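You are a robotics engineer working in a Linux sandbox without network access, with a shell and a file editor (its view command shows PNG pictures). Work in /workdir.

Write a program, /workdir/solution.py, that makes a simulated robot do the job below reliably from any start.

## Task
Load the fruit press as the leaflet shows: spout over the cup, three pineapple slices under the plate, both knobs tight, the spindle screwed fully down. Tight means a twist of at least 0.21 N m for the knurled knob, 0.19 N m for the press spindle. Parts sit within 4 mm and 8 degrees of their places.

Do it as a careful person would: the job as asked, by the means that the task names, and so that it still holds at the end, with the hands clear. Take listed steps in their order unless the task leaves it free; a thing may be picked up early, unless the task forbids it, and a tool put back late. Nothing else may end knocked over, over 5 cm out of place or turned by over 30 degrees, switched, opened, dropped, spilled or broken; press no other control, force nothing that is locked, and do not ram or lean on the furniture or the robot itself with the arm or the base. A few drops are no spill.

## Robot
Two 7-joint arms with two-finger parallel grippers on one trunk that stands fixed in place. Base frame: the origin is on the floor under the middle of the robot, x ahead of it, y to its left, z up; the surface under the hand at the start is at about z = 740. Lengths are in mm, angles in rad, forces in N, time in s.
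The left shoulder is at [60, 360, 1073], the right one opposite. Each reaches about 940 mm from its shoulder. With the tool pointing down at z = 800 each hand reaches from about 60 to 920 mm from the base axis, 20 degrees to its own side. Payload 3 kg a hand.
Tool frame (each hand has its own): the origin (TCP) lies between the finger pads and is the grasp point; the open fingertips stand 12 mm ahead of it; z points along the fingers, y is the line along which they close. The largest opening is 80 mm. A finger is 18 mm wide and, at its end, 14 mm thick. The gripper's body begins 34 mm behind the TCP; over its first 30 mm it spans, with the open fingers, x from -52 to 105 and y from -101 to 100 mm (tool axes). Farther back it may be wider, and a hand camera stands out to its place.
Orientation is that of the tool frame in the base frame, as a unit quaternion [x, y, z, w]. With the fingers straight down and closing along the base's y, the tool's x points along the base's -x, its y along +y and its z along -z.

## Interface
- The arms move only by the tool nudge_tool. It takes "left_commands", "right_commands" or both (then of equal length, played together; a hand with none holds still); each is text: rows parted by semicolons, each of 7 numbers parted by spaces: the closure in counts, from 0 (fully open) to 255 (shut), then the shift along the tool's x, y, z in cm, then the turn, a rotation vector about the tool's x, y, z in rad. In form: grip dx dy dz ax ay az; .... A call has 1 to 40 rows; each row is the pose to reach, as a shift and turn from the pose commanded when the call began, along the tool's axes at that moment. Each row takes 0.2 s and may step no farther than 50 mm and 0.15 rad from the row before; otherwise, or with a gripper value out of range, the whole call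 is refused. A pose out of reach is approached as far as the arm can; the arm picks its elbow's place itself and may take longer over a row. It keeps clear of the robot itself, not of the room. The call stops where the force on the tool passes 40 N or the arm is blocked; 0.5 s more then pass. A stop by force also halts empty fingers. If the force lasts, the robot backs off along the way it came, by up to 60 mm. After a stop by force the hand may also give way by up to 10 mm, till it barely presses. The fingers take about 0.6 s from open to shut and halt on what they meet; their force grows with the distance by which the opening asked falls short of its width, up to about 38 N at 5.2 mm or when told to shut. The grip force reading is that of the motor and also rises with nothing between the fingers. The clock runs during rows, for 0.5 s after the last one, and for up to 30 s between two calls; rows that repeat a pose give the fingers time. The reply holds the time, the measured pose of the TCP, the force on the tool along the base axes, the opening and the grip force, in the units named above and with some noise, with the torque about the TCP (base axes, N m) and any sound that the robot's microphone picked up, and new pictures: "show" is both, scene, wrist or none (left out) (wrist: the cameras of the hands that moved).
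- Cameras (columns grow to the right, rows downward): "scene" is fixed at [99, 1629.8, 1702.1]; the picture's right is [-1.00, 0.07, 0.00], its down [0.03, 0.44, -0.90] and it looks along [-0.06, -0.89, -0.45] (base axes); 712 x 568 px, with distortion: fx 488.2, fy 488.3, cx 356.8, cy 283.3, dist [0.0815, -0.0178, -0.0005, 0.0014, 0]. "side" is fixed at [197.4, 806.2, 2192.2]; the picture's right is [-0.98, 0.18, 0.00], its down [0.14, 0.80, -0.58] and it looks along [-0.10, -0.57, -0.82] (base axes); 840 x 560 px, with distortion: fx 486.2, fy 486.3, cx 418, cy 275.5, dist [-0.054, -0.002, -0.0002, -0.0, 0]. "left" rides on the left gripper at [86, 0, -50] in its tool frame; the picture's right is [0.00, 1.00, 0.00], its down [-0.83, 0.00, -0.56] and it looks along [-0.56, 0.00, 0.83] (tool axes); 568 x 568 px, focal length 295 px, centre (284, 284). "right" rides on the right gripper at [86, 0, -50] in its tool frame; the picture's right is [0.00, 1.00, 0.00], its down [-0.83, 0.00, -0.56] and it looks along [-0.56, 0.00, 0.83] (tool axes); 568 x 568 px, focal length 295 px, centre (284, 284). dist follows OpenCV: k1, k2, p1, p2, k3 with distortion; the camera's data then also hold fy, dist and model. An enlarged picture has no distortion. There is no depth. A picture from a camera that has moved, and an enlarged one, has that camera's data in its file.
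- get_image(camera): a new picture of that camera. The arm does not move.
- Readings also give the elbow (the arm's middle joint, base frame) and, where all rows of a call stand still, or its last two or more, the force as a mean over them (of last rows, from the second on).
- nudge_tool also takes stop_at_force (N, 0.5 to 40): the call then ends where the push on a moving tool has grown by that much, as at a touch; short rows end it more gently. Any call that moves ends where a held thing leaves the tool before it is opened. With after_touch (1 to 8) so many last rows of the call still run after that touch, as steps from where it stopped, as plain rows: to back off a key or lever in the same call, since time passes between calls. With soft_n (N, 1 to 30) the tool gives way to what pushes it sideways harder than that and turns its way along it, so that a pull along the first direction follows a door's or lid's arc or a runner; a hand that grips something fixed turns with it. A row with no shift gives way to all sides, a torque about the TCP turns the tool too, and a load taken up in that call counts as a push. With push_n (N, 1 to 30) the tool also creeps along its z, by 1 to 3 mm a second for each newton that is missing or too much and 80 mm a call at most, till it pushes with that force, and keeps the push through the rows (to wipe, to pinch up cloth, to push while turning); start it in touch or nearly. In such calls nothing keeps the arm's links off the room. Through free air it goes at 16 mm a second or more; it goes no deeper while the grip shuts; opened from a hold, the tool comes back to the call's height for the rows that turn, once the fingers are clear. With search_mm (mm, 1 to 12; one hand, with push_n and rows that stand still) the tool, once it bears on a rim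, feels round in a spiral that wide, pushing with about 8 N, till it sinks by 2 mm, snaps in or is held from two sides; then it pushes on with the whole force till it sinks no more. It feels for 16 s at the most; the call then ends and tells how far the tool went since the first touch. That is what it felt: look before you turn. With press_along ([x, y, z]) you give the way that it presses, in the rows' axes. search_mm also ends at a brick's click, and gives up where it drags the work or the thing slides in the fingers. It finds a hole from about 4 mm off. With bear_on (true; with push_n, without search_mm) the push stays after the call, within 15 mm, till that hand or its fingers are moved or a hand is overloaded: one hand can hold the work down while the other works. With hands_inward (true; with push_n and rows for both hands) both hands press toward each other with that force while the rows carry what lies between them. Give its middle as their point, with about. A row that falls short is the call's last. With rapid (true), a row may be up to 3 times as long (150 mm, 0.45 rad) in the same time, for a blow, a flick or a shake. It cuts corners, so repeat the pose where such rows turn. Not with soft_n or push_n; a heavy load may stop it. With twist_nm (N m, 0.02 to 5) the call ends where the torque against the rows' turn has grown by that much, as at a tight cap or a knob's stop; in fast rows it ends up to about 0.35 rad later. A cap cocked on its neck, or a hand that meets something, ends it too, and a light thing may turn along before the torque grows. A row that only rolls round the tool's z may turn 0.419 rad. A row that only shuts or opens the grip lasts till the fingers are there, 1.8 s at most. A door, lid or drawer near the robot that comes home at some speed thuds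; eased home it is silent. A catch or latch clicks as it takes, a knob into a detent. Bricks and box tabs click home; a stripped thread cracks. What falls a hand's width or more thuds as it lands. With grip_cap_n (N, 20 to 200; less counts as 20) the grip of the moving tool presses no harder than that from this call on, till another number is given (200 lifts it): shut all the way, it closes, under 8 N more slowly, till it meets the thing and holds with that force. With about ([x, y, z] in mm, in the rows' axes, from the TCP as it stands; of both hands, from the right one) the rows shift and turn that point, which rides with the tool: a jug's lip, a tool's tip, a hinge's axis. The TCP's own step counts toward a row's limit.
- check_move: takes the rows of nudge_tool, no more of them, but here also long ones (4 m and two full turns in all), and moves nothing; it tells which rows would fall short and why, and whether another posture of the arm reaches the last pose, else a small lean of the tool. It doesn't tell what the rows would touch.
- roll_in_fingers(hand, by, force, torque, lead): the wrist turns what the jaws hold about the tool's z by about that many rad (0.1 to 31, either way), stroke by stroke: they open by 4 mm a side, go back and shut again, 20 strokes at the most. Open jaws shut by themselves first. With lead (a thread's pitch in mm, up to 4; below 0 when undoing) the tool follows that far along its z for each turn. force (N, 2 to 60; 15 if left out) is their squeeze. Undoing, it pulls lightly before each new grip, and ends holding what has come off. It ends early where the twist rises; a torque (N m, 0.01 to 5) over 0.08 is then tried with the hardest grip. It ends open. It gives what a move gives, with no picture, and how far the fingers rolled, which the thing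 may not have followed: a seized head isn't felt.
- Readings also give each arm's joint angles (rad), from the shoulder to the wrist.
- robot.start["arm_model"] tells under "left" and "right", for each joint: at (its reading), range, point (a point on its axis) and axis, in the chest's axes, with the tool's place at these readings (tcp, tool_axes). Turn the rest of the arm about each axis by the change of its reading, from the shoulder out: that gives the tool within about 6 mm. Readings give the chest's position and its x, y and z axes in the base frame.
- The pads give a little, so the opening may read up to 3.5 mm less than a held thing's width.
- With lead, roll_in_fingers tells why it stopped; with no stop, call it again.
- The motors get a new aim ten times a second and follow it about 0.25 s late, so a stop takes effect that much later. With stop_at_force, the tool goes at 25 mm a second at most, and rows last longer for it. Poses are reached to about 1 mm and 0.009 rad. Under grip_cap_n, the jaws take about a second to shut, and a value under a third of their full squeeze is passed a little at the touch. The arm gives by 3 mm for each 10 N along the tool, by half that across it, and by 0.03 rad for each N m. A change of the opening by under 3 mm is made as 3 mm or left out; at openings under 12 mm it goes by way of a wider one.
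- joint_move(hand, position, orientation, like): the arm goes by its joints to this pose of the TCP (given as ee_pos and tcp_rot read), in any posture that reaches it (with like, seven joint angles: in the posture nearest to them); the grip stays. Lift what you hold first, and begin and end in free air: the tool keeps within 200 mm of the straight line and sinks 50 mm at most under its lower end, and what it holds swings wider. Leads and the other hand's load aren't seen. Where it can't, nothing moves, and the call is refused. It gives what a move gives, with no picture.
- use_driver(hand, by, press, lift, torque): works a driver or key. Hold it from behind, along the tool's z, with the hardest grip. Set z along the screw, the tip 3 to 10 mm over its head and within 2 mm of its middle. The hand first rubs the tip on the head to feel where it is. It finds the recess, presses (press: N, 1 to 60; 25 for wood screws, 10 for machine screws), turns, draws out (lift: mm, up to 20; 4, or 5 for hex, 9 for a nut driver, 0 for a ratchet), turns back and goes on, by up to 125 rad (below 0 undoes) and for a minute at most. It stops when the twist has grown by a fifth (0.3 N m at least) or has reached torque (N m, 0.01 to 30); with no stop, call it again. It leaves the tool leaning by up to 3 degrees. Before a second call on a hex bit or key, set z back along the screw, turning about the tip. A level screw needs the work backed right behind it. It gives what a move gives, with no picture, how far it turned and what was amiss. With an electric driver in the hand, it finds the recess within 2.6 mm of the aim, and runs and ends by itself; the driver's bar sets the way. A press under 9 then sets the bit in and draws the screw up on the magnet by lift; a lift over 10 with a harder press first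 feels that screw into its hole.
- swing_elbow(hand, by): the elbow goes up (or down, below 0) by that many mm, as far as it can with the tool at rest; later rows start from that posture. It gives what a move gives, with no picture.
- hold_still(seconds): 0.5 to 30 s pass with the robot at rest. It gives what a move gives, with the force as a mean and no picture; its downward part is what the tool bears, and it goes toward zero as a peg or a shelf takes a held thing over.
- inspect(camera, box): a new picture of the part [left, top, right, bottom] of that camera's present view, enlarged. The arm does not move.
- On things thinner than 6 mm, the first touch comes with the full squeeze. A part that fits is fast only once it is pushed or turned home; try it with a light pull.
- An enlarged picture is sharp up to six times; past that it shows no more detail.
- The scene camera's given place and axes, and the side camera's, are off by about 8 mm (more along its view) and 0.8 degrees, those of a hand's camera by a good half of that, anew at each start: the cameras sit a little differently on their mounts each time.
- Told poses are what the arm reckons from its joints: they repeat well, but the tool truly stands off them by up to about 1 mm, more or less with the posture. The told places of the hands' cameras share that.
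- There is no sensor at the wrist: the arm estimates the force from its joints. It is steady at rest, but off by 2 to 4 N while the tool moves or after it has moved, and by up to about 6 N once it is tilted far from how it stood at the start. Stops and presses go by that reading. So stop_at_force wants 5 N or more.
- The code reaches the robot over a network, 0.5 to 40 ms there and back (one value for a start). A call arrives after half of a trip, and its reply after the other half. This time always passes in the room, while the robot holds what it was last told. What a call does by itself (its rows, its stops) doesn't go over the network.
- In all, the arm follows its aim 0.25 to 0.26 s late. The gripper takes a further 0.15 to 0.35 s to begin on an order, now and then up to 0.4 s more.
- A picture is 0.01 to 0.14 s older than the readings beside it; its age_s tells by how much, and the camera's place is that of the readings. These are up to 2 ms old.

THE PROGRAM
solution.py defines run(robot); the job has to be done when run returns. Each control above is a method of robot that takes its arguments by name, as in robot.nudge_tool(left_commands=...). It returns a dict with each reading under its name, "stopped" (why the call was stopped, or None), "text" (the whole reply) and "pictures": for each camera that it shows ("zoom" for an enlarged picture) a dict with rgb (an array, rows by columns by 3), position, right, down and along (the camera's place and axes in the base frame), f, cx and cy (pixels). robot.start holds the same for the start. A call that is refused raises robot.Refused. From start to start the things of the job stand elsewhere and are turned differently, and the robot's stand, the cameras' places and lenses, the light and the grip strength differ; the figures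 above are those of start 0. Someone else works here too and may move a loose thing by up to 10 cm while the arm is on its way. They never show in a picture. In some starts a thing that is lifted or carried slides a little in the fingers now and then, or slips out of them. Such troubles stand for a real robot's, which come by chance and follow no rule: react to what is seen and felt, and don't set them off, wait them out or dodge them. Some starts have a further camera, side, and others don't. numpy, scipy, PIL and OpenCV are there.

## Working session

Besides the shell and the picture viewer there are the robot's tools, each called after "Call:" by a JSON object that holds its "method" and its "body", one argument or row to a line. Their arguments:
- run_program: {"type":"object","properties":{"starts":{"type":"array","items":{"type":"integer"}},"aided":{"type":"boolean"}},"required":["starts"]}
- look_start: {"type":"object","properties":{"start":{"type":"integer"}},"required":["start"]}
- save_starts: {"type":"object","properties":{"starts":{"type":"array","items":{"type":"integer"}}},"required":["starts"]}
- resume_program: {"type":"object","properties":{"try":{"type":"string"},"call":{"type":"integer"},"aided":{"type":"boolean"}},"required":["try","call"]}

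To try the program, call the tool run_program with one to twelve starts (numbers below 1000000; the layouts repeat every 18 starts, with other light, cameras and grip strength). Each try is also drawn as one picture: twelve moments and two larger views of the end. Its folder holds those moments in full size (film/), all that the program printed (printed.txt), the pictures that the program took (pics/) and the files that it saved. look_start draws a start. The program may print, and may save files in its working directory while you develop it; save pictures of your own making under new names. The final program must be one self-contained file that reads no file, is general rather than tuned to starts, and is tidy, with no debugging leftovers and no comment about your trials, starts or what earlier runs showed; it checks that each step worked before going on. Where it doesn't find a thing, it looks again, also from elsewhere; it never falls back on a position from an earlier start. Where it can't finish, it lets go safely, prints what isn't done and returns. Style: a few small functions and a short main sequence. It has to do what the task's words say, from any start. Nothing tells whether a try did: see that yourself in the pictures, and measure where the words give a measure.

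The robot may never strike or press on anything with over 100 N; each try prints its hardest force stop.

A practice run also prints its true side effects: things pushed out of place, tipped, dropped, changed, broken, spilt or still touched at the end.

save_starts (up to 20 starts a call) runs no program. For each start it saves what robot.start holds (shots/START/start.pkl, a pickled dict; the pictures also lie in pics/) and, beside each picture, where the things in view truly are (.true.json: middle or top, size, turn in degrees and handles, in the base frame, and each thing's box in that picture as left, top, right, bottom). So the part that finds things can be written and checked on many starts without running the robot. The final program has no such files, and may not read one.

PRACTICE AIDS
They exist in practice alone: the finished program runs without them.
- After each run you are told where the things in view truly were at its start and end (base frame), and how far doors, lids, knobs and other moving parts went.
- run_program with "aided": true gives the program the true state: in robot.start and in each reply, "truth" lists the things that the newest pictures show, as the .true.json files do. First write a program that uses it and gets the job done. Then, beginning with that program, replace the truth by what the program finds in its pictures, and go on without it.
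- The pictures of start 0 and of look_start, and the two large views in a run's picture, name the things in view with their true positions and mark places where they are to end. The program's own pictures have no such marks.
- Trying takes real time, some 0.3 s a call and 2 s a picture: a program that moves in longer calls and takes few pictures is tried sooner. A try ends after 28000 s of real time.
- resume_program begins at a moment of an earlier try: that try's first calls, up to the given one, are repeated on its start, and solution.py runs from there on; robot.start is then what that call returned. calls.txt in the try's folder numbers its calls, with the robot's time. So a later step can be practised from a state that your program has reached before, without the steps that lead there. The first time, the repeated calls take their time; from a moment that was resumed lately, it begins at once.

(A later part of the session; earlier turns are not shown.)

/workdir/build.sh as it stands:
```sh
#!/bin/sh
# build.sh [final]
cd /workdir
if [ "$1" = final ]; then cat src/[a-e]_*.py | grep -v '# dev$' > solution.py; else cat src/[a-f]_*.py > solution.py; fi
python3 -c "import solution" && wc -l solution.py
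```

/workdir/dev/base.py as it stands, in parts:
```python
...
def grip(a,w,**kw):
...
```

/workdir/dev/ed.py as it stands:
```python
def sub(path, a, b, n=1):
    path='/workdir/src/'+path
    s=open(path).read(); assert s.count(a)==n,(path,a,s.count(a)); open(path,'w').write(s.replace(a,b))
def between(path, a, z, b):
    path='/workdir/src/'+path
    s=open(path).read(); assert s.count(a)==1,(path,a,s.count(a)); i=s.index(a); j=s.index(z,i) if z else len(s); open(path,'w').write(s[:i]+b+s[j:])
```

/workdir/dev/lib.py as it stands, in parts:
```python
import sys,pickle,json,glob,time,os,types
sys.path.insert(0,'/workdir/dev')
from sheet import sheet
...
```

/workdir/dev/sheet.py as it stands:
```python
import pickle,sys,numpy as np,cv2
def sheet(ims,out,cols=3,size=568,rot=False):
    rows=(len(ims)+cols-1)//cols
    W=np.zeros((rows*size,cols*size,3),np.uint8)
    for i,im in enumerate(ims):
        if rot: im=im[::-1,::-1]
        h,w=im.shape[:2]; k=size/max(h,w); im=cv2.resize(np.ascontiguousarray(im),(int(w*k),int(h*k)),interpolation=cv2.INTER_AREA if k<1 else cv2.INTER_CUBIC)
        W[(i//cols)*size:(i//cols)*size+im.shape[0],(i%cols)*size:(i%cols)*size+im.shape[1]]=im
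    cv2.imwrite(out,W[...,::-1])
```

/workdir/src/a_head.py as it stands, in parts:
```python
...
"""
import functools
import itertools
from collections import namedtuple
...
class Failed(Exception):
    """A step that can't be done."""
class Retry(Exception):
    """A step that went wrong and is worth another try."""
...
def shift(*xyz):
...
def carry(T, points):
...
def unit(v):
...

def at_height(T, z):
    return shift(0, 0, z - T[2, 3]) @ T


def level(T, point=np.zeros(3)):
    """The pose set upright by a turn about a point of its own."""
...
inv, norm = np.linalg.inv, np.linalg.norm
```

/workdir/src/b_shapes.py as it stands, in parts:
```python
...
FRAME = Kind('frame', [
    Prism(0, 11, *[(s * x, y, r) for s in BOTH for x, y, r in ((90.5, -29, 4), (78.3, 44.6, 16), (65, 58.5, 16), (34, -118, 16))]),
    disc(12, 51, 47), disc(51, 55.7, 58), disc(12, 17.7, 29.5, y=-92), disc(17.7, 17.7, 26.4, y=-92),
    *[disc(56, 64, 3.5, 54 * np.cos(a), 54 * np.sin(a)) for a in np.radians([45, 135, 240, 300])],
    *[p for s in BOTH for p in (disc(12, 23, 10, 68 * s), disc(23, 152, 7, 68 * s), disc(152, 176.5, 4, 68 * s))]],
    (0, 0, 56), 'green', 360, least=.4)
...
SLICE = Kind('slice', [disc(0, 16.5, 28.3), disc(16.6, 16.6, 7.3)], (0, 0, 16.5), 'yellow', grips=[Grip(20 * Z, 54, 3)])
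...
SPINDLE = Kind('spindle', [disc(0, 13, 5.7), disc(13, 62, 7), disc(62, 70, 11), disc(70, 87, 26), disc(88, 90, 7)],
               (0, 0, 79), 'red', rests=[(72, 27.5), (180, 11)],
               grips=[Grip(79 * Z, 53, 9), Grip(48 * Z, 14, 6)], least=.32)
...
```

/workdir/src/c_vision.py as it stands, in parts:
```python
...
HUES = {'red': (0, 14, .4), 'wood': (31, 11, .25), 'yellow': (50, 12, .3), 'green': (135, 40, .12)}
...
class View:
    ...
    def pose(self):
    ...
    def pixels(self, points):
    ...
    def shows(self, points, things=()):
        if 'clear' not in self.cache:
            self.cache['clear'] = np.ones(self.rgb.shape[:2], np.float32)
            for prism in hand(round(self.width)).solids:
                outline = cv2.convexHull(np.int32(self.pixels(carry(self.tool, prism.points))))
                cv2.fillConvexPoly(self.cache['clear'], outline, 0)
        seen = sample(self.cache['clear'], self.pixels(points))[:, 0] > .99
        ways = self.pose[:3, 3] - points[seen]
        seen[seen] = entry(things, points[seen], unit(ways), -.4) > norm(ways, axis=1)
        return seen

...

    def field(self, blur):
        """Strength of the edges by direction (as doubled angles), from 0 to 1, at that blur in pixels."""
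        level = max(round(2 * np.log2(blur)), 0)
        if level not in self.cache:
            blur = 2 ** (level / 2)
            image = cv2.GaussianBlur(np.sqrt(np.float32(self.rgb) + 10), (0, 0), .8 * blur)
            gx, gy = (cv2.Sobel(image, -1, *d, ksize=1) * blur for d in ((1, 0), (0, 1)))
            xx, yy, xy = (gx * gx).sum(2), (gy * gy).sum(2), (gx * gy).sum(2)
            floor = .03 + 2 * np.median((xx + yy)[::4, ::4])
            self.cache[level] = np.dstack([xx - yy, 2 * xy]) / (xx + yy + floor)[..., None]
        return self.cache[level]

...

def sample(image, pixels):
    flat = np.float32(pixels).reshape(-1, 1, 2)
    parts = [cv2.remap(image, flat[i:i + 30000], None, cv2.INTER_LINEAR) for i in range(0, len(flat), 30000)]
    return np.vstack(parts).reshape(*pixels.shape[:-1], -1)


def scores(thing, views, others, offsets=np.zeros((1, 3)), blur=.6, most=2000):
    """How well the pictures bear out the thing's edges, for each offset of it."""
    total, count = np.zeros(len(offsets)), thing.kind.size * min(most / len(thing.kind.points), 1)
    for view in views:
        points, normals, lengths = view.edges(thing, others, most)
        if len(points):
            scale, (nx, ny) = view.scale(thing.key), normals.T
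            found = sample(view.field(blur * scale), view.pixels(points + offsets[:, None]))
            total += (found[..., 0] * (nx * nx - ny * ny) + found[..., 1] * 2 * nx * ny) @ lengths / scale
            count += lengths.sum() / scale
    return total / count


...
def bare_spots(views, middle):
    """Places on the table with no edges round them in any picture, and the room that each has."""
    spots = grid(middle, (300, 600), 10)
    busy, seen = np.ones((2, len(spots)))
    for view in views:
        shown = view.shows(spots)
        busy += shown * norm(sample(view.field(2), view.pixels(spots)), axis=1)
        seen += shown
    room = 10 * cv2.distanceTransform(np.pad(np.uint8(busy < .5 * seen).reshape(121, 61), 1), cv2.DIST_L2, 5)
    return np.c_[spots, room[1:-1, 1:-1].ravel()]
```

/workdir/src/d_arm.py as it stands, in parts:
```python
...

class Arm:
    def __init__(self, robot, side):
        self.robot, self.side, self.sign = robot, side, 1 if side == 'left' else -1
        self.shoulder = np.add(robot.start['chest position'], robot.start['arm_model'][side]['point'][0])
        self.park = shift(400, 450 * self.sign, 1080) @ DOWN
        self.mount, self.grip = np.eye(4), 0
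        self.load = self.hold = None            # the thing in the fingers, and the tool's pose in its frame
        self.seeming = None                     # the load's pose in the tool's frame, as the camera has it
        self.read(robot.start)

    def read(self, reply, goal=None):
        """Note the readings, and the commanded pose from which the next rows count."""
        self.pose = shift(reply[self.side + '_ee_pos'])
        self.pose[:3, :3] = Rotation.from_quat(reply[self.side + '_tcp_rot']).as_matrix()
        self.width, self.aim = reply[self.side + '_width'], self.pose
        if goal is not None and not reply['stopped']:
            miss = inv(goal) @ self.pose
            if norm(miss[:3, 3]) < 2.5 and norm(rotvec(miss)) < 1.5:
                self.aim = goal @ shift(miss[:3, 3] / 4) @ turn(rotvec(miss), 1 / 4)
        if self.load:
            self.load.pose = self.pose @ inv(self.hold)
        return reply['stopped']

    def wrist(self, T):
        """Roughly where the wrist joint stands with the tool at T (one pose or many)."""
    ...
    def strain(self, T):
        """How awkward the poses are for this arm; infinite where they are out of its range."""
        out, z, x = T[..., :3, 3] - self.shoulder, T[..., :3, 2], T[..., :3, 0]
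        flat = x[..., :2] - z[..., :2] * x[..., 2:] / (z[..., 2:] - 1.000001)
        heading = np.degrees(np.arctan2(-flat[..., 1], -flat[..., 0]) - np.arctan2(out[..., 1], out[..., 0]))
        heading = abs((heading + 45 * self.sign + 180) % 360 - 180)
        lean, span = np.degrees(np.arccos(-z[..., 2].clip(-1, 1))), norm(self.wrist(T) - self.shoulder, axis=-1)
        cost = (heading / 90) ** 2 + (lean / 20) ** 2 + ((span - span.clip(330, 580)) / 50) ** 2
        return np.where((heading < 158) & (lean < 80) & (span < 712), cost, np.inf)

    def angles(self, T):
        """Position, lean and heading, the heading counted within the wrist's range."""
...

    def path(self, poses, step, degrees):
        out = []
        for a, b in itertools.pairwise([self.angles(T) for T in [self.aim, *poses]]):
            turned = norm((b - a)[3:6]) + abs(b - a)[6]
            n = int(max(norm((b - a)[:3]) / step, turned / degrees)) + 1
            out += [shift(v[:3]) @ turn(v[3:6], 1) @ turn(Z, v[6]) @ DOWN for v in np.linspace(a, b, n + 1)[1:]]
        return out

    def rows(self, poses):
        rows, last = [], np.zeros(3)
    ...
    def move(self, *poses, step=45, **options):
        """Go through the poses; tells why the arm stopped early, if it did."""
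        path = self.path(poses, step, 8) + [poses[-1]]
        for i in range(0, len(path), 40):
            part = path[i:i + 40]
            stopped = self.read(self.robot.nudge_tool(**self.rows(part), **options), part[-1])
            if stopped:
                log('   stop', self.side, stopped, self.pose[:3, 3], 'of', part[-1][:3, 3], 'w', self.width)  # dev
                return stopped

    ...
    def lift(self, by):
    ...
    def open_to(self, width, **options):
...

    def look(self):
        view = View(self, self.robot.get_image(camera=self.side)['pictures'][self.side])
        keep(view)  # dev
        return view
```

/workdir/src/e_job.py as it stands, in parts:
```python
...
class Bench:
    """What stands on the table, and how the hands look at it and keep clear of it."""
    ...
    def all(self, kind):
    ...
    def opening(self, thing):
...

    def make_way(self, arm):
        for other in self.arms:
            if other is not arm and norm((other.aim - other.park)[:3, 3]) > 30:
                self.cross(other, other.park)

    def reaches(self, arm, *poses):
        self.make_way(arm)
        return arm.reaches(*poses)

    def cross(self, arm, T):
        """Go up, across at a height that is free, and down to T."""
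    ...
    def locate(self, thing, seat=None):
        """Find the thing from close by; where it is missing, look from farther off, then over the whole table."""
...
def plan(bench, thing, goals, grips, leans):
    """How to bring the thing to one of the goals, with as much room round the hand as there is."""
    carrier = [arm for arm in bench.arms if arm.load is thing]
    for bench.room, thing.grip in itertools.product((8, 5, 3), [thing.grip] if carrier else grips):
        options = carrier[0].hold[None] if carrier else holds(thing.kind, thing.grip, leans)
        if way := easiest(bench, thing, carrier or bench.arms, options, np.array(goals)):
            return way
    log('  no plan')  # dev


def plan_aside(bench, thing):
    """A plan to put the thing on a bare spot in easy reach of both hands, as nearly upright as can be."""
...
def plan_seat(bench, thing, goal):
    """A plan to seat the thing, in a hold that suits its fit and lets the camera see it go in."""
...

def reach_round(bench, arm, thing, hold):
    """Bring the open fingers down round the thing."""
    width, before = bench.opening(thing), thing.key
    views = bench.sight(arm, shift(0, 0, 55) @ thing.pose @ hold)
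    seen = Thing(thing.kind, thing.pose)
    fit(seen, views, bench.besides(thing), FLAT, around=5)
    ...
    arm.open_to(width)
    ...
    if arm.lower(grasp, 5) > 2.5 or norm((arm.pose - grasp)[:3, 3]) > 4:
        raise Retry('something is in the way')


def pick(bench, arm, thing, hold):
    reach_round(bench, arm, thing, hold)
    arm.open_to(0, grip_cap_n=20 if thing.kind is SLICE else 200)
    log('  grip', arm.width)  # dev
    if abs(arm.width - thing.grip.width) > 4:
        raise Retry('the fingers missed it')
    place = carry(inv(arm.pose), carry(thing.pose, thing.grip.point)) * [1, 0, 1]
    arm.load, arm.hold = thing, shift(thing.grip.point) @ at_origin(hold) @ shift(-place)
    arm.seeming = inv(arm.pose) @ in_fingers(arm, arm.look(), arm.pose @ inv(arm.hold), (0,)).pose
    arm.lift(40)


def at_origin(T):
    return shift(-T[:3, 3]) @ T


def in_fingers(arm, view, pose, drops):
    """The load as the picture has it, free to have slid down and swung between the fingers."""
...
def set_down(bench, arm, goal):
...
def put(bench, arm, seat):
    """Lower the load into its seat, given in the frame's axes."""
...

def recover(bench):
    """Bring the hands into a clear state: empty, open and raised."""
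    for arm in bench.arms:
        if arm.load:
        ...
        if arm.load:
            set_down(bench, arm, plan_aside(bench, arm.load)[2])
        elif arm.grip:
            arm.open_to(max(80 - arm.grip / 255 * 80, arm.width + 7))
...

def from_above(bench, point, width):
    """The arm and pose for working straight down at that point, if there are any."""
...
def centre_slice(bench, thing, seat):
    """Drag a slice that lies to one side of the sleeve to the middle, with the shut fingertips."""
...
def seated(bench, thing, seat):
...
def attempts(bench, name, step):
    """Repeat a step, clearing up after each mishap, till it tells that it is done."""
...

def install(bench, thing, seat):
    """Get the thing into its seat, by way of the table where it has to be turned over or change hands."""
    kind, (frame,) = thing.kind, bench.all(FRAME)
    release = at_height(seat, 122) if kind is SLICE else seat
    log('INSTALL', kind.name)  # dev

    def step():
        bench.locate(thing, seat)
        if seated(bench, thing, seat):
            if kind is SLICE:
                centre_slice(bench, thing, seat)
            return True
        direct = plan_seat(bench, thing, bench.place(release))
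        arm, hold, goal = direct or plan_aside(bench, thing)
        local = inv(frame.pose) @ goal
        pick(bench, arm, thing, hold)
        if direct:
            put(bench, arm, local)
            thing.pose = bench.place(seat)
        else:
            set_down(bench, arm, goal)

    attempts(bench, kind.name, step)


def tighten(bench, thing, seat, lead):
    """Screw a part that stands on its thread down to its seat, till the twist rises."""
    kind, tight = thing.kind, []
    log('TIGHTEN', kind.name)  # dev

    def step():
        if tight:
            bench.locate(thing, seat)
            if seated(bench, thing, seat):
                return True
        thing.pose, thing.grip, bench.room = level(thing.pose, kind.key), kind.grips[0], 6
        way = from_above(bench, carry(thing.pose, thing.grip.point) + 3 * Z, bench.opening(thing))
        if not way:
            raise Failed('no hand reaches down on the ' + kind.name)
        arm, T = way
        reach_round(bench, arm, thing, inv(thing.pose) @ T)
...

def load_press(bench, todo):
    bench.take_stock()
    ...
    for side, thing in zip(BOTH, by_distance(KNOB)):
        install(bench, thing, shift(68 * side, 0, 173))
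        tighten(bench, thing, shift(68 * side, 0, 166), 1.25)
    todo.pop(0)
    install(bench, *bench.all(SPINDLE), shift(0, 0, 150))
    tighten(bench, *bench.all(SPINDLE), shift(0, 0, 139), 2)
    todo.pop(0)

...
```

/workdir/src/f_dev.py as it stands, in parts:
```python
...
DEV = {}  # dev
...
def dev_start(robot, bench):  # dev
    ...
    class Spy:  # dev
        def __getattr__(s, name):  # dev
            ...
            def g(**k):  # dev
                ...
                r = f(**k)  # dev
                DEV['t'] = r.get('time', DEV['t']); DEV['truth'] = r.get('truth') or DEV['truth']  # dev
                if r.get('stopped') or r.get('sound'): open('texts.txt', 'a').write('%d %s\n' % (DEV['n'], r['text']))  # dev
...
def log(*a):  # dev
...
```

```bash
cd /workdir && cat > /tmp/e1.py <<'E'
import sys; sys.path.insert(0,'/workdir/dev')
from ed import *
sub('a_head.py','import functools\n','import contextlib\nimport functools\n')
sub('a_head.py','''def at_height(T, z):''','''def at_origin(T):
    return shift(-T[:3, 3]) @ T


def at_height(T, z):''')
sub('e_job.py','''def at_origin(T):
    return shift(-T[:3, 3]) @ T


''','')
# arm
sub('d_arm.py','''        self.mount, self.grip = np.eye(4), 0
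''','''        self.posture = robot.start[side + '_joint angles']
        self.mount, self.grip = np.eye(4), 0
''')
sub('d_arm.py','''        self.width, self.aim = reply[self.side + '_width'], self.pose
''','''        self.width, self.joints, self.aim = reply[self.side + '_width'], reply[self.side + '_joint angles'], self.pose
        trace(self, goal)  # dev
''')
sub('d_arm.py','(span < 712)','(span < SPAN - 6)')
sub('d_arm.py','''class Arm:
''','''SPAN = 710          # from shoulder to wrist, a little short of where the elbow snaps through


class Arm:
''')
sub('d_arm.py','''    def path(self, poses, step, degrees):
''','''    def within(self, T):
        """The pose, drawn toward the shoulder where it would overstretch the arm."""
        out = self.wrist(T) - self.shoulder
        excess = norm(out[:2]) - np.sqrt(max(SPAN ** 2 - out[2] ** 2, 0))
        return shift(-max(excess, 0) * unit(out[:2]), 0) @ T

    def path(self, poses, step, degrees):
''')
sub('d_arm.py','''        return out

    def rows''','''        return [self.within(T) for T in out]

    def rows''')
sub('d_arm.py','''        path = self.path(poses, step, 8) + [poses[-1]]
''','''        path = self.path(poses, step, 8)
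        path.append(path[-1])
''')
sub('d_arm.py','''    def look(self):''','''    def cramped(self):
        """Whether the elbow has drifted far to a side or has snapped through."""
        return abs(self.joints[2]) > .7 or self.joints[3] < .5

    def unwind(self):
        """Take the parking pose in a posture like the one at the start."""
        place, quaternion = self.park[:3, 3].tolist(), Rotation.from_matrix(self.park[:3, :3]).as_quat().tolist()
        log('  unwind', self.side, self.joints)  # dev
        with contextlib.suppress(self.robot.Refused):
            self.read(self.robot.joint_move(hand=self.side, position=place, orientation=quaternion, like=self.posture))
        log('  unwound', self.joints)  # dev

    def twist(self, by, lead, torque):
        """Turn the screw between the fingers; tells whether it was stopped by that torque."""
        stopped = self.read(self.robot.roll_in_fingers(hand=self.side, by=by, lead=lead, torque=torque))
        log('  roll', torque, stopped, DEV['last'].get('fingers rolled'), DEV['last'].get('strokes'), self.pose[:3, 3], self.width)  # dev
        self.grip = round(255 * (1 - self.width / 80))
        return 'torque' in (stopped or '')

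    def look(self):''')
sub('e_job.py','''    def make_way(self, arm):
        for other in self.arms:
            if other is not arm and norm((other.aim - other.park)[:3, 3]) > 30:
                self.cross(other, other.park)

    def reaches(self, arm, *poses):
        self.make_way(arm)
''','''    def park(self, arm):
        if norm((arm.aim - arm.park)[:3, 3]) > 30:
            self.cross(arm, arm.park)
        if arm.cramped():
            arm.unwind()

    def make_way(self, arm):
        for other in self.arms:
            if other is not arm:
                self.park(other)

    def reaches(self, arm, *poses):
        self.make_way(arm)
        if arm.cramped() and not arm.load:
            self.park(arm)
''')
sub('e_job.py','''            return way
    raise Failed('there is no way to take or put down the ' + kind.name)
''','''            return way
''')
sub('e_job.py','''    arm.load, arm.hold = thing, shift''','''    arm.origin, arm.load, arm.hold = thing.pose, thing, shift''')
sub('d_arm.py','''        self.seeming = None  ''','''        self.origin = None                      # the pose from which the load was taken
        self.seeming = None  ''')
sub('e_job.py','''            set_down(bench, arm, plan_aside(bench, arm.load)[2])
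''','''            way = plan_aside(bench, arm.load)
            set_down(bench, arm, way[2] if way else arm.origin)
''')
between('e_job.py','def install(','def load_press(','''def install(bench, thing, seat):
    """Get the thing into its seat, by way of the table where it has to be turned over or change hands."""
    kind = thing.kind
    release = at_height(seat, 122) if kind is SLICE else seat
    log('INSTALL', kind.name)  # dev

    def step():
        bench.locate(thing, seat)
        if seated(bench, thing, seat):
            if kind is SLICE:
                centre_slice(bench, thing, seat)
            return True
        direct = plan_seat(bench, thing, bench.place(release))
        way = direct or plan_aside(bench, thing)
        if not way:
            raise Failed('there is no way to take the ' + kind.name)
        arm, hold, goal = way
        local = inv(bench.place(np.eye(4))) @ goal
        pick(bench, arm, thing, hold)
        if direct:
            put(bench, arm, local)
            thing.pose = bench.place(seat)
        else:
            set_down(bench, arm, goal)

    attempts(bench, kind.name, step)


def screw(bench, thing, lead):
    """Turn a part that stands on its thread; tells whether it got tight."""
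    kind = thing.kind
    thing.pose, thing.grip, bench.room = level(thing.pose, kind.key), kind.grips[0], 6
    way = from_above(bench, carry(thing.pose, thing.grip.point) + 3 * Z, bench.opening(thing))
    if not way:
        raise Failed('no hand reaches down on the ' + kind.name)
    arm, T = way
    take(bench, arm, thing, inv(thing.pose) @ T)
    before = arm.pose[2, 3]
    tight = any(arm.twist(20, lead, TORQUES[0]) for _ in range(4))
    if tight:
        arm.twist(1, lead, TORQUES[1])
    thing.pose = shift(0, 0, arm.pose[2, 3] - before) @ thing.pose
    arm.lift(45)
    return tight


def fasten(bench, thing, seat, travel, lead):
    """Stand a part on its thread, that far over its seat, and screw it down tight."""
    results = []

    def step():
        if results:
            bench.locate(thing, seat)
            if results[-1] and seated(bench, thing, seat):
                return True
        if not results or norm((thing.pose - bench.place(seat))[:3, 3]) > travel + 10:
            install(bench, thing, shift(0, 0, travel) @ seat)
        log('TIGHTEN', thing.kind.name)  # dev
        results.append(screw(bench, thing, lead))

    attempts(bench, thing.kind.name, step)


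''')
sub('e_job.py','''        install(bench, thing, shift(68 * side, 0, 173))
        tighten(bench, thing, shift(68 * side, 0, 166), 1.25)
''','''        fasten(bench, thing, shift(68 * side, 0, 166), 7, 1.25)
''')
sub('e_job.py','''    install(bench, *bench.all(SPINDLE), shift(0, 0, 150))
    tighten(bench, *bench.all(SPINDLE), shift(0, 0, 139), 2)
''','''    fasten(bench, *bench.all(SPINDLE), shift(0, 0, 139.5), 12, 2)
''')
sub('e_job.py','''        recover(bench)
    bench.make_way(None)
''','''    for clear_up in (recover, Bench.make_way):
        with contextlib.suppress(Retry, robot.Refused):
            clear_up(bench)
''')
sub('e_job.py','def make_way(self, arm):','def make_way(self, arm=None):')
sub('e_job.py','''def reach_round(bench, arm, thing, hold):
    """Bring the open fingers down round the thing."""''','''TORQUES = .27, .38          # N m: the twist that ends the screwing down, and that of a last stroke


def take(bench, arm, thing, hold):
    """Bring the open fingers down round the thing and shut them."""''')
sub('e_job.py','''        raise Retry('something is in the way')


def pick(bench, arm, thing, hold):
    reach_round(bench, arm, thing, hold)
    arm.open_to(0, grip_cap_n=20 if thing.kind is SLICE else 200)
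    log('  grip', arm.width)  # dev
    if abs(arm.width - thing.grip.width) > 4:
        raise Retry('the fingers missed it')
''','''        raise Retry('something is in the way')
    arm.open_to(0, grip_cap_n=20 if thing.kind is SLICE else 200)
    log('  grip', arm.width)  # dev
    if abs(arm.width - thing.grip.width) > 4:
        raise Retry('the fingers missed it')


def pick(bench, arm, thing, hold):
    take(bench, arm, thing, hold)
''')
sub('f_dev.py',"DEV['t'] = r.get","DEV['last'] = r; DEV['t'] = r.get")
open('/workdir/src/f_dev.py','a').write('''def trace(arm, goal):  # dev
    if 'n' in DEV: print(DEV['n'], arm.side, arm.angles(arm.pose), arm.joints, arm.width, DEV['last'].get(arm.side + '_contact_force'), 'miss %.1f' % norm((goal - arm.pose)[:3, 3]) if goal is not None else '', file=open('trace.txt', 'a'))  # dev
''')
E
python3 /tmp/e1.py && ./build.sh && cat dev/p1.py
```

```text
1246 solution.py
from lib import *
class R:
    class Refused(Exception): pass
    def __init__(s,st): s.start=pickle.load(open(f'shots/{st}/start.pkl','rb'))
def mk(st):
    V,th,pts=survey_set(st); b=Bench(R(st)); b.things=leaflet(pts,740)+th; b.spots=bare_spots(V,np.array([560,-50,740.]))
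    b.reaches=lambda *a:True
    for t in th: t.settle()
    return b
if __name__=='__main__':
  import lib; lib.log=lambda *a:OUT.append(' '.join(str(x) for x in a).replace('  plan ',''))
  np.set_printoptions(precision=0)
  for st in map(int,sys.argv[1:]):
    b=mk(st); frame,=b.all(FRAME); print('==',st,frame.key,round(bearing(frame.pose[:3,0])))
    seq=[(b.all(CUP)[0],shift(0,-92,12)),(b.all(PAN)[0],shift(0,0,56)),(b.all(SLEEVE)[0],shift(0,0,60))]+[(t,shift(0,0,64+17*i)) for i,t in enumerate(b.all(SLICE))]+[(b.all(PLATE)[0],shift(0,0,115)),(b.all(BAR)[0],shift(0,0,152))]+[(t,shift(68*s,0,173)) for s,t in zip(BOTH,b.all(KNOB))]+[(b.all(SPINDLE)[0],shift(0,0,150))]
    for thing,seat in seq:
        kind=thing.kind; release=at_height(seat,122) if kind is SLICE else seat; OUT=[]; t0=time.time(); tl=tilt(thing.pose)
        for k in range(4):
            d=plan_seat(b,thing,level(frame.pose@release))
            if d: break
            try: w=plan_aside(b,thing)
            except Failed as e: OUT.append(str(e)); break
            thing.pose=w[2]; 
            if kind is KNOB and tilt(thing.pose)<40: thing.pose=level(thing.pose,kind.key)
            thing.settle(); OUT.append('aside t%.0f'%tilt(thing.pose))
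        thing.pose=level(frame.pose@seat)
        if len(OUT)>1 or float(OUT[0].split()[2])>6 or 'room 8' not in OUT[0] or len(sys.argv)==2: print(kind.name,'t%.0f %.1fs'%(tl,time.time()-t0),' | '.join(OUT))
```

```bash
cd /workdir && cat > /tmp/e2.py <<'E'
import sys; sys.path.insert(0,'/workdir/dev')
from ed import *
sub('e_job.py','''    kind = thing.kind
    release''','''    kind, (frame,) = thing.kind, bench.all(FRAME)
    release''')
sub('e_job.py','inv(bench.place(np.eye(4))) @ goal','inv(frame.pose) @ goal')
between('e_job.py','    results = []\n','    attempts(bench, thing.kind.name','''    tight = None

    def step():
        nonlocal tight
        if tight is not None:
            bench.locate(thing, seat)
            if tight and seated(bench, thing, seat):
                return True
        if tight is None or norm((thing.pose - bench.place(seat))[:3, 3]) > travel + 10:
            install(bench, thing, shift(0, 0, travel) @ seat)
        log('TIGHTEN', thing.kind.name)  # dev
        tight = False
        tight = screw(bench, thing, lead)

''')
E
python3 /tmp/e2.py && ./build.sh && sed -i 's/try: w=plan_aside(b,thing)/w=plan_aside(b,thing)/; s/except Failed as e: OUT.append(str(e)); break/if not w: OUT.append("NO WAY"); break/' dev/p1.py && cd dev && head -20 lib.py && cd .. && OMP_NUM_THREADS=1 PYTHONPATH=dev timeout 550 python3 dev/p1.py 0 1 2 3 5 6 8 9 12 13 16 2>&1 | cut -c1-230
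```

```text
1248 solution.py
import sys,pickle,json,glob,time,os,types
sys.path.insert(0,'/workdir/dev')
from sheet import sheet
for f in sorted(glob.glob('/workdir/src/[a-f]_*.py')): exec(compile(open(f).read(),f,'exec'))
np.set_printoptions(precision=2,suppress=True,linewidth=170)
class fake:
    def __init__(s,side): s.side=side; s.mount=np.eye(4)
def load(path):
    S=pickle.load(open(path,'rb')); A={s:fake(s) for s in('left','right')}; V=[]
    for s in S:
        a=A[s['side']]
        if 'pose' in s: a.pose=s['pose']; a.width=s['width']
        else: a.pose=shift(s['tcp']); a.pose[:3,:3]=s['R']; a.width=s['w']
        v=View(a,s); v.tag=s.get('tag'); V.append(v)
    return A,V
def truth(n): 
    T={}
    for f in glob.glob(f'/workdir/shots/{n%18}/pics/*.true.json')+glob.glob(f'/workdir/shots/{n%18+18}/pics/*.true.json'):
        for t in json.load(open(f))['things']: T[(t['name'],*t['centre'])]=t
    return list(T.values())
Traceback (most recent call last):
  File "/workdir/dev/p1.py", line 1, in <module>
    from lib import *
  File "/workdir/dev/lib.py", line 3, in <module>
    from sheet import sheet
  File "/workdir/dev/sheet.py", line 1, in <module>
    import pickle,sys,numpy as np,cv2
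ModuleNotFoundError: No module named 'cv2'
```

```bash
cd /workdir && OMP_NUM_THREADS=1 timeout 550 python3 dev/p1.py 0 1 2 3 5 6 8 9 12 13 16 2>&1 | cut -c1-200 | sed 's/  */ /g'
```

```text
== 0 [673. -6. 797.] 1
pan t0 0.1s left cost 12.7 room 8 w 21 pick [ 698. 157. 759. -0. 10. 0. -180.] put [675. -70. 812. -10. -0. 0. -89.] 6
knob t53 0.8s no plan | right cost 8.9 room 5 w 29 pick [ 818. -443. 763. 2. 3. 0. -40.] put [ 469. -102. 761. 29. -8. 0. 75.] 9 | aside t0 | right cost 2.5 room 8 w 29 pick [47
spindle t70 0.0s right cost 8.7 room 8 w 53 pick [ 636. -274. 778. 41. -2. 0. -70.] put [673. -6. 970. 29. -7. 0. 76.] 2
== 1 [ 678. -180. 796.] -90
sleeve t0 0.2s left cost 6.1 room 8 w 70 pick [735. 115. 808. -17. -11. 0. -56.] put [ 678. -180. 864. -19. -5. 0. -75.] 11
spindle t71 2.6s no plan | right cost 1.7 room 8 w 53 pick [ 731. -371. 777. 0. -1. 0. 23.] put [ 406. -178. 770. 2. 1. 0. 120.] 2 | aside t72 | right cost 9.1 room 8 w 53 pick
== 2 [ 673. -114. 796.] -92
spindle t74 0.1s no plan | right cost 3.0 room 8 w 53 pick [ 783. -388. 768. 0. -6. 0. 1.] put [406. -42. 770. 7. -4. 0. 60.] 2 | aside t72 | right cost 7.0 room 8 w 53 pick [406. 
== 3 [700. -55. 795.] -89
spindle t72 0.0s right cost 10.2 room 8 w 53 pick [ 574. -282. 778. 33. -29. 0. 207.] put [700. -55. 968. 29. -7. 0. 76.] 2
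== 5 [ 632. -216. 797.] -93
knob t55 0.2s no plan | right cost 4.1 room 8 w 29 pick [ 729. -379. 760. 0. 15. 0. -1.] put [ 390. -131. 759. 19. 5. 0. 105.] 8 | aside t0 | right cost 0.0 room 8 w 29 pick [ 3
spindle t71 0.0s right cost 9.3 room 8 w 53 pick [ 687. -567. 778. 34. -27. 0. -107.] put [ 632. -216. 970. 25. -16. 0. 57.] 2
== 6 [714. -33. 796.] 174
knob t9 0.9s right cost 0.2 room 5 w 29 pick [ 675. -386. 760. 9. 1. 0. 36.] put [646. -25. 932. 0. 0. 0. 69.] 2
spindle t70 0.1s right cost 8.0 room 8 w 53 pick [ 788. -194. 777. -20. -26. 0. 115.] put [714. -33. 969. 37. -14. 0. 69.] 3
== 8 [630. -49. 795.] -90
spindle t71 0.0s right cost 9.5 room 8 w 53 pick [ 544. -237. 777. 41. -11. 0. -83.] put [630. -49. 968. 29. -8. 0. 75.] 2
== 9 [ 634. -150. 796.] -90
spindle t72 0.5s right cost 9.0 room 5 w 53 pick [ 699. -331. 782. -13. 18. 0. 36.] put [ 633. -153. 970. 43. -25. 0. 60.] 3
== 12 [557. -56. 795.] 91
crossbar t0 0.2s right cost 2.5 room 5 w 28 pick [ 600. -305. 773. 0. 0. 0. -90.] put [557. -56. 905. 0. -0. 0. 91.] 2
spindle t72 3.8s no plan | right cost 3.1 room 8 w 14 pick [ 665. -237. 769. -4. -7. 0. -26.] put [361. -98. 761. 7. -4. 0. 60.] 6 | aside t72 | right cost 7.1 room 8 w 53 pick [376. 
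== 13 [638. -9. 796.] -96
knob t87 0.6s no plan | right cost 7.1 room 8 w 29 pick [ 555. -408. 756. 27. -2. 0. 85.] put [400. -99. 757. -39. 10. 0. 75.] 3 | aside t0 | right cost 0.0 room 8 w 29 pick [ 400. -10
spindle t72 0.0s right cost 14.6 room 8 w 53 pick [ 751. -208. 770. 13. 22. 0. 5.] put [638. -11. 969. 50. -6. 0. 84.] 2
== 16 [753. -55. 795.] -93
pan t0 0.1s left cost 6.1 room 8 w 21 pick [698. 157. 759. 0. -30. 0. 0.] put [689. -52. 811. -1. -30. 0. -3.] 6
spindle t71 10.1s no plan | right cost 5.7 room 5 w 14 pick [ 777. -371. 768. 4. 8. 0. -25.] put [471. -92. 760. -7. -4. 0. 120.] 20 | aside t72 | right cost 9.2 room 8 w 53 pick [ 48
```

Call:
{"method": "run_program", "body": {
  "starts": [2,3,5,6,8,9,10,11,13,15,16,17],
  "aided": true
}}

```text
start 2: the simulator could not run this start; take another

start 3: the simulator could not run this start; take another

start 5: the simulator could not run this start; take another

start 6: the simulator could not run this start; take another

start 8: the simulator could not run this start; take another

start 9: the simulator could not run this start; take another

start 10: the simulator could not run this start; take another

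start 11: the simulator could not run this start; take another

start 13: the simulator could not run this start; take another

start 15: the simulator could not run this start; take another

start 16: the simulator could not run this start; take another

start 17: the simulator could not run this start; take another
```

```bash
cd /workdir; ls -la runs | tail -16; ls runs/018* 2>/dev/null | head -30; df -h . | tail -1; du -sh runs; free -g
```

```text
drwxr-xr-x  4 agent agent 4096 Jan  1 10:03 017_start1
drwxr-xr-x  4 agent agent 4096 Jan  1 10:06 017_start14
drwxr-xr-x  4 agent agent 4096 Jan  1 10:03 017_start4
drwxr-xr-x  4 agent agent 4096 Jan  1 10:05 017_start7
drwxr-xr-x  4 agent agent 4096 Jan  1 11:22 018_start10
drwxr-xr-x  4 agent agent 4096 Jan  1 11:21 018_start11
drwxr-xr-x  4 agent agent 4096 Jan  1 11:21 018_start13
drwxr-xr-x  4 agent agent 4096 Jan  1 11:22 018_start15
drwxr-xr-x  4 agent agent 4096 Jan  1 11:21 018_start16
drwxr-xr-x  4 agent agent 4096 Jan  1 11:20 018_start17
drwxr-xr-x  4 agent agent 4096 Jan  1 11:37 018_start2
drwxr-xr-x  4 agent agent 4096 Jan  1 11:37 018_start3
drwxr-xr-x  4 agent agent 4096 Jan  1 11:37 018_start5
drwxr-xr-x  4 agent agent 4096 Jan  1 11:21 018_start6
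drwxr-xr-x  4 agent agent 4096 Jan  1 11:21 018_start8
drwxr-xr-x  4 agent agent 4096 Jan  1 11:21 018_start9
runs/018_start10:
log.txt
pics
printed.txt
solution.py
trace.txt
views.pkl

runs/018_start11:
log.txt
pics
printed.txt
solution.py
trace.txt
views.pkl

runs/018_start13:
log.txt
pics
printed.txt
solution.py
trace.txt
views.pkl

runs/018_start15:
log.txt
pics
printed.txt
solution.py
trace.txt
/dev/vda        252G  3.2G   79G   4% /
1.2G	runs
               total        used        free      shared  buff/cache   available
Mem:               3           0           3           0           0           3
Swap:              0           0           0
```

```bash
cd /workdir && for d in runs/018*; do echo $d $(wc -l < $d/log.txt) $(tail -1 $d/trace.txt | cut -c1-20) $(stat -c %y $d/trace.txt | cut -c12-19) "|" $(tail -1 $d/log.txt | cut -c1-100) "|" $(tail -2 $d/printed.txt | cut -c1-200); done; dmesg 2>/dev/null | tail -5; nproc
```

```text
runs/018_start10 2 45 right [ 559.8 -3 11:21:06 | 46 61 stock tray 0.79 [662.2 161.7 747.4] t0.1 [err [-0.8 -1.3 3.4] t0] |
runs/018_start11 10 45 right [ 560.3 -4 11:20:48 | 46 60 stock cup 0.86 [734.2 243.5 765.1] t0.0 [err [-0.8 -0.5 1.2] t0] |
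runs/018_start13 3 45 right [ 560.4 -4 11:20:49 | 46 60 stock board 0.72 [ 571.6 -264.4 750.5] t0.2 [err [-0.5 0.6 0.3] t0] |
runs/018_start15 1 45 right [560.5 -40. 11:21:10 | 46 61 stock frame 0.58 [647.9 2.9 800. ] t0.0 [err [0.3 0.6 3.2] t0] |
runs/018_start16 9 45 right [560.2 -40. 11:21:05 | 46 60 stock sleeve 0.85 [744.7 277.6 779.2] t0.0 [err [-0.3 -0.4 0.2] t0] |
runs/018_start17 45 right [ 560.2 -4 11:21:24 | |
runs/018_start2 8 45 right [ 560.2 -3 11:21:24 | 46 61 stock pan 0.81 [712.3 93.2 754.5] t0.0 [err [ 0.3 0.7 -0.5] t0] |
runs/018_start3 8 45 right [ 559.9 -3 11:21:24 | 46 61 stock pan 0.84 [711.1 157. 755. ] t0.0 [err [0. 0.1 0. ] t0] |
runs/018_start5 8 45 right [ 560. -4 11:21:24 | 46 60 stock pan 0.78 [661.1 -18.1 755.7] t0.0 [err [ 1. -0.5 0.7] t0] |
runs/018_start6 7 45 right [ 559.7 -4 11:20:48 | 46 60 stock slice 0.89 [544.4 397.2 755.8] t0.0 [err [-0.6 0.2 -0.4] t0] |
runs/018_start8 11 45 right [ 560.1 -4 11:21:05 | 46 60 stock spindle 0.33 [ 545. -236.2 780.7] t71.4 [err [2.4 1. 4.8] t68] |
runs/018_start9 13 45 right [ 559.6 -4 11:20:49 | 46 61 stock knob 0.75 [ 562.6 -524.9 763.3] t0.0 [err [-0.4 0.1 0.8] t0] |
2bash: runs/018_start17/log.txt: No such file or directory
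tail: cannot open 'runs/018_start17/log.txt' for reading: No such file or directory
```

```bash
cd /workdir && sed -n 20,60p dev/lib.py; cat dev/t11.py; ps aux --sort=-rss | head -5 | cut -c1-200
```

```text
    return list(T.values())
def overlay(v,things,others=None,crop=None,k=1,handline=False,dot=14):
    im=cv2.resize(v.rgb,None,fx=k,fy=k,interpolation=cv2.INTER_CUBIC) if k!=1 else v.rgb.copy()
    for t in things:
        P,N,_=v.edges(t,[o for o in (others if others is not None else things) if o is not t])
        for p in (v.pixels(P)+.5)*k-.5: cv2.circle(im,tuple(map(int,(p*16).round())),dot,(255,0,255) if t.kind.colour!='red' else (0,255,255),-1,cv2.LINE_AA,4)
    if handline:
        for p in (v.pixels(carry(v.tool,hand(v.width).points))+.5)*k-.5:
            if abs(p).max()<3000: cv2.circle(im,tuple(map(int,(p*16).round())),12,(0,255,0),-1,cv2.LINE_AA,4)
    if crop is not None:
        c=(v.pixels(crop[0])*k).astype(int); r=int(crop[1]*v.scale(crop[0])*k)
        im=cv2.copyMakeBorder(im,r,r,r,r,cv2.BORDER_CONSTANT); c=np.clip(c,0,568*k); im=im[c[1]:c[1]+2*r,c[0]:c[0]+2*r]
    return im
def mountstr(a): return '%s %s'%(a.mount[:3,3].round(2),rotvec(a.mount).round(2))
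KINDS={k.name:k for k in (FRAME,TRAY,BOARD,CUP,PAN,SLEEVE,SLICE,PLATE,BAR,KNOB,SPINDLE)}
def survey_set(st):
    f=glob.glob(f'/workdir/runs/01[45]_start{st}/shots.pkl')[0]
    A,V=load(f); M,pts=pickle.load(open(f.replace('shots','cal2'),'rb'))
    for s in A: A[s].mount=M[s]
    th=[Thing(KINDS[n],p) for n,p,s in pickle.load(open(f.replace('shots','things'),'rb'))]
    return V,th,pts
def tru(st,name): return [t for t in truth(st) if name in t['name'] and 'leaflet' not in t['name']]
from lib import *
NAMES={'frame':'frame','tray':'tray','board':'board','cup':'cup','pan':'pan','sleeve':'sleeve','slice':'slice','plate':'plate','crossbar':'crossbar','knob':'knob','spindle':'spindle'}
fs=sorted(glob.glob('runs/01[45]_start*/shots.pkl'))
for f in fs[int(sys.argv[1])::int(sys.argv[2])]:
    st=int(f.split('start')[1].split('/')[0])
    A,V=load(f); M,pts=pickle.load(open(f.replace('shots','cal2'),'rb'))
    for s in A: A[s].mount=M[s]
    TR=truth(st); things=[]; out=[]
    for kind,n in ((TRAY,1),(BOARD,1),(FRAME,1),(BAR,1),(SLICE,3),(PAN,1),(SLEEVE,1),(CUP,1),(SPINDLE,1),(KNOB,2),(PLATE,1)):
        t=time.time()
        c=search(kind,V,things,np.array([610,-50,740.]),(280,650),kind.rests[:{KNOB:4,PLATE:2}.get(kind,1)],n)
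        t=time.time()-t; things+=c[:n]
        tr=[x for x in TR if kind.name in x['name'] and 'leaflet' not in x['name']]
        o=[]
        for th in c[:n]:
            m=carry(th.pose,th.kind.middle); x=min(tr,key=lambda x:np.linalg.norm(m-x['centre']))
            o.append('%.2f d%.0f t%.0f'%(th.score,np.linalg.norm((m-x['centre'])),tilt(th.pose)-x['tilt'])+(' y%.0f'%((bearing(th.pose[:3,0])-x['yaw']+kind.period/2)%kind.period-kind.period/2) if kind.period else ''))
        out.append('%s %s (%s)'%(kind.name[:3],', '.join(o),'%.2f'%c[n].score if len(c)>n else ''))
    pickle.dump([(t.kind.name,t.pose,t.score) for t in things],open(f.replace('shots','things'),'wb')); print(st,' | '.join(out),flush=True)
USER       PID %CPU %MEM    VSZ   RSS TTY      STAT START   TIME COMMAND
root         1  0.2  0.3  65832 13660 ?        S<Ll 03:01   1:14 /process_api --firecracker-init --addr 0.0.0.0:2024 --max-ws-buffer-size 32768 --block-local-connections --log-vsock-port 5002 --contro
agent    25879  0.0  0.1   7112  4188 ?        R    11:41   0:00 ps aux --sort=-rss
agent      450  0.0  0.0   6456  3912 ?        Ss   03:01   0:00 bash /dev/fd/3
```

```bash
cd /workdir && cat > /tmp/e3.py <<'E'
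import sys; sys.path.insert(0,'/workdir/dev')
from ed import *
sub('c_vision.py',"np.ones(self.rgb.shape[:2], np.float32)","np.full(self.rgb.shape[:2], 255, np.uint8)")
sub('c_vision.py',"[:, 0] > .99","[:, 0] > 252")
between('c_vision.py','    def field(self, blur):','def sample(','''    def field(self, blur, points):
        """Strength of the edges at these points by direction (as doubled angles), up to 1, at that blur in pixels."""
        level = max(round(2 * np.log2(blur)), 0)
        if level not in self.cache:
            blur = 2 ** (level / 2)
            image = cv2.GaussianBlur(np.sqrt(np.float32(self.rgb) + 10), (0, 0), .8 * blur)
            gx, gy = (cv2.Sobel(image, -1, *d, ksize=1) * blur for d in ((1, 0), (0, 1)))
            xx, yy, xy = (gx * gx).sum(2), (gy * gy).sum(2), (gx * gy).sum(2)
            floor = .03 + 2 * np.median((xx + yy)[::4, ::4])
            self.cache[level] = np.int16(1e4 * np.dstack([xx - yy, 2 * xy]) / (xx + yy + floor)[..., None])
        return sample(self.cache[level], self.pixels(points)) / np.float32(1e4)

    def mask(self, colour):
        flat = self.rgb[::4, ::4].reshape(-1, 3) + 1.
        grey = np.median(flat[np.ptp(flat, axis=1) <= .25 * flat.max(1)], 0)
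        image = cv2.GaussianBlur(np.float32(self.rgb) / np.float32(grey), (0, 0), 1)
        hue, depth, light = cv2.split(cv2.cvtColor(image, cv2.COLOR_RGB2HSV))
        if colour == 'dark':
            return np.float32((light < .7) & (depth < .4))
        middle, spread, least = HUES[colour]
        return np.float32((abs((hue - middle + 180) % 360 - 180) < spread) & (depth > least))


''')
sub('c_vision.py',"sample(view.field(blur * scale), view.pixels(points + offsets[:, None]))","view.field(blur * scale, points + offsets[:, None])")
sub('c_vision.py',"sample(view.field(2), view.pixels(spots))","view.field(2, spots)")
E
python3 /tmp/e3.py && ./build.sh && OMP_NUM_THREADS=1 python3 dev/m1.py; free -m; rm -rf runs/018_*
```

```text
1245 solution.py
import 94 now, 94 peak MB
load 14 108 now, 108 peak MB
cal 130 now, 190 peak MB 2.536339282989502
spots 169 now, 190 peak MB
frame [0.719] [699.59 -55.17 795.48] 199 now, 199 peak MB 5.1
tray [0.852] [658.1  213.09 743.56] 216 now, 216 peak MB 1.9
board [0.706] [ 593.9  -303.68  748.63] 231 now, 231 peak MB 2.8
crossbar [0.845] [ 654.46 -338.12  773.5 ] 239 now, 239 peak MB 2.3
slice [0.933, 0.912, 0.876] [572.38 127.15 760.2 ] 248 now, 253 peak MB 2.5
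pan [0.768] [711.25 157.21 755.09] 257 now, 256 peak MB 3.8
sleeve [0.788] [734.36 265.33 778.6 ] 257 now, 257 peak MB 1.7
cup [0.767] [696.56 383.1  759.29] 262 now, 262 peak MB 2.4
spindle [0.399] [ 574.25 -282.38  777.66] 262 now, 262 peak MB 2.8
knob [0.846, 0.836] [ 565.01 -197.    761.88] 262 now, 269 peak MB 7.6
plate [0.87] [ 502.51 -437.58  745.3 ] 262 now, 269 peak MB 9.7
{'clear': (dtype('uint8'), 315), 2: (dtype('int16'), 1260), 0: (dtype('int16'), 1260), 3: (dtype('int16'), 1260), 1: (dtype('int16'), 1260)}
               total        used        free      shared  buff/cache   available
Mem:            3984         362        3528          13         315        3622
Swap:              0           0           0
```

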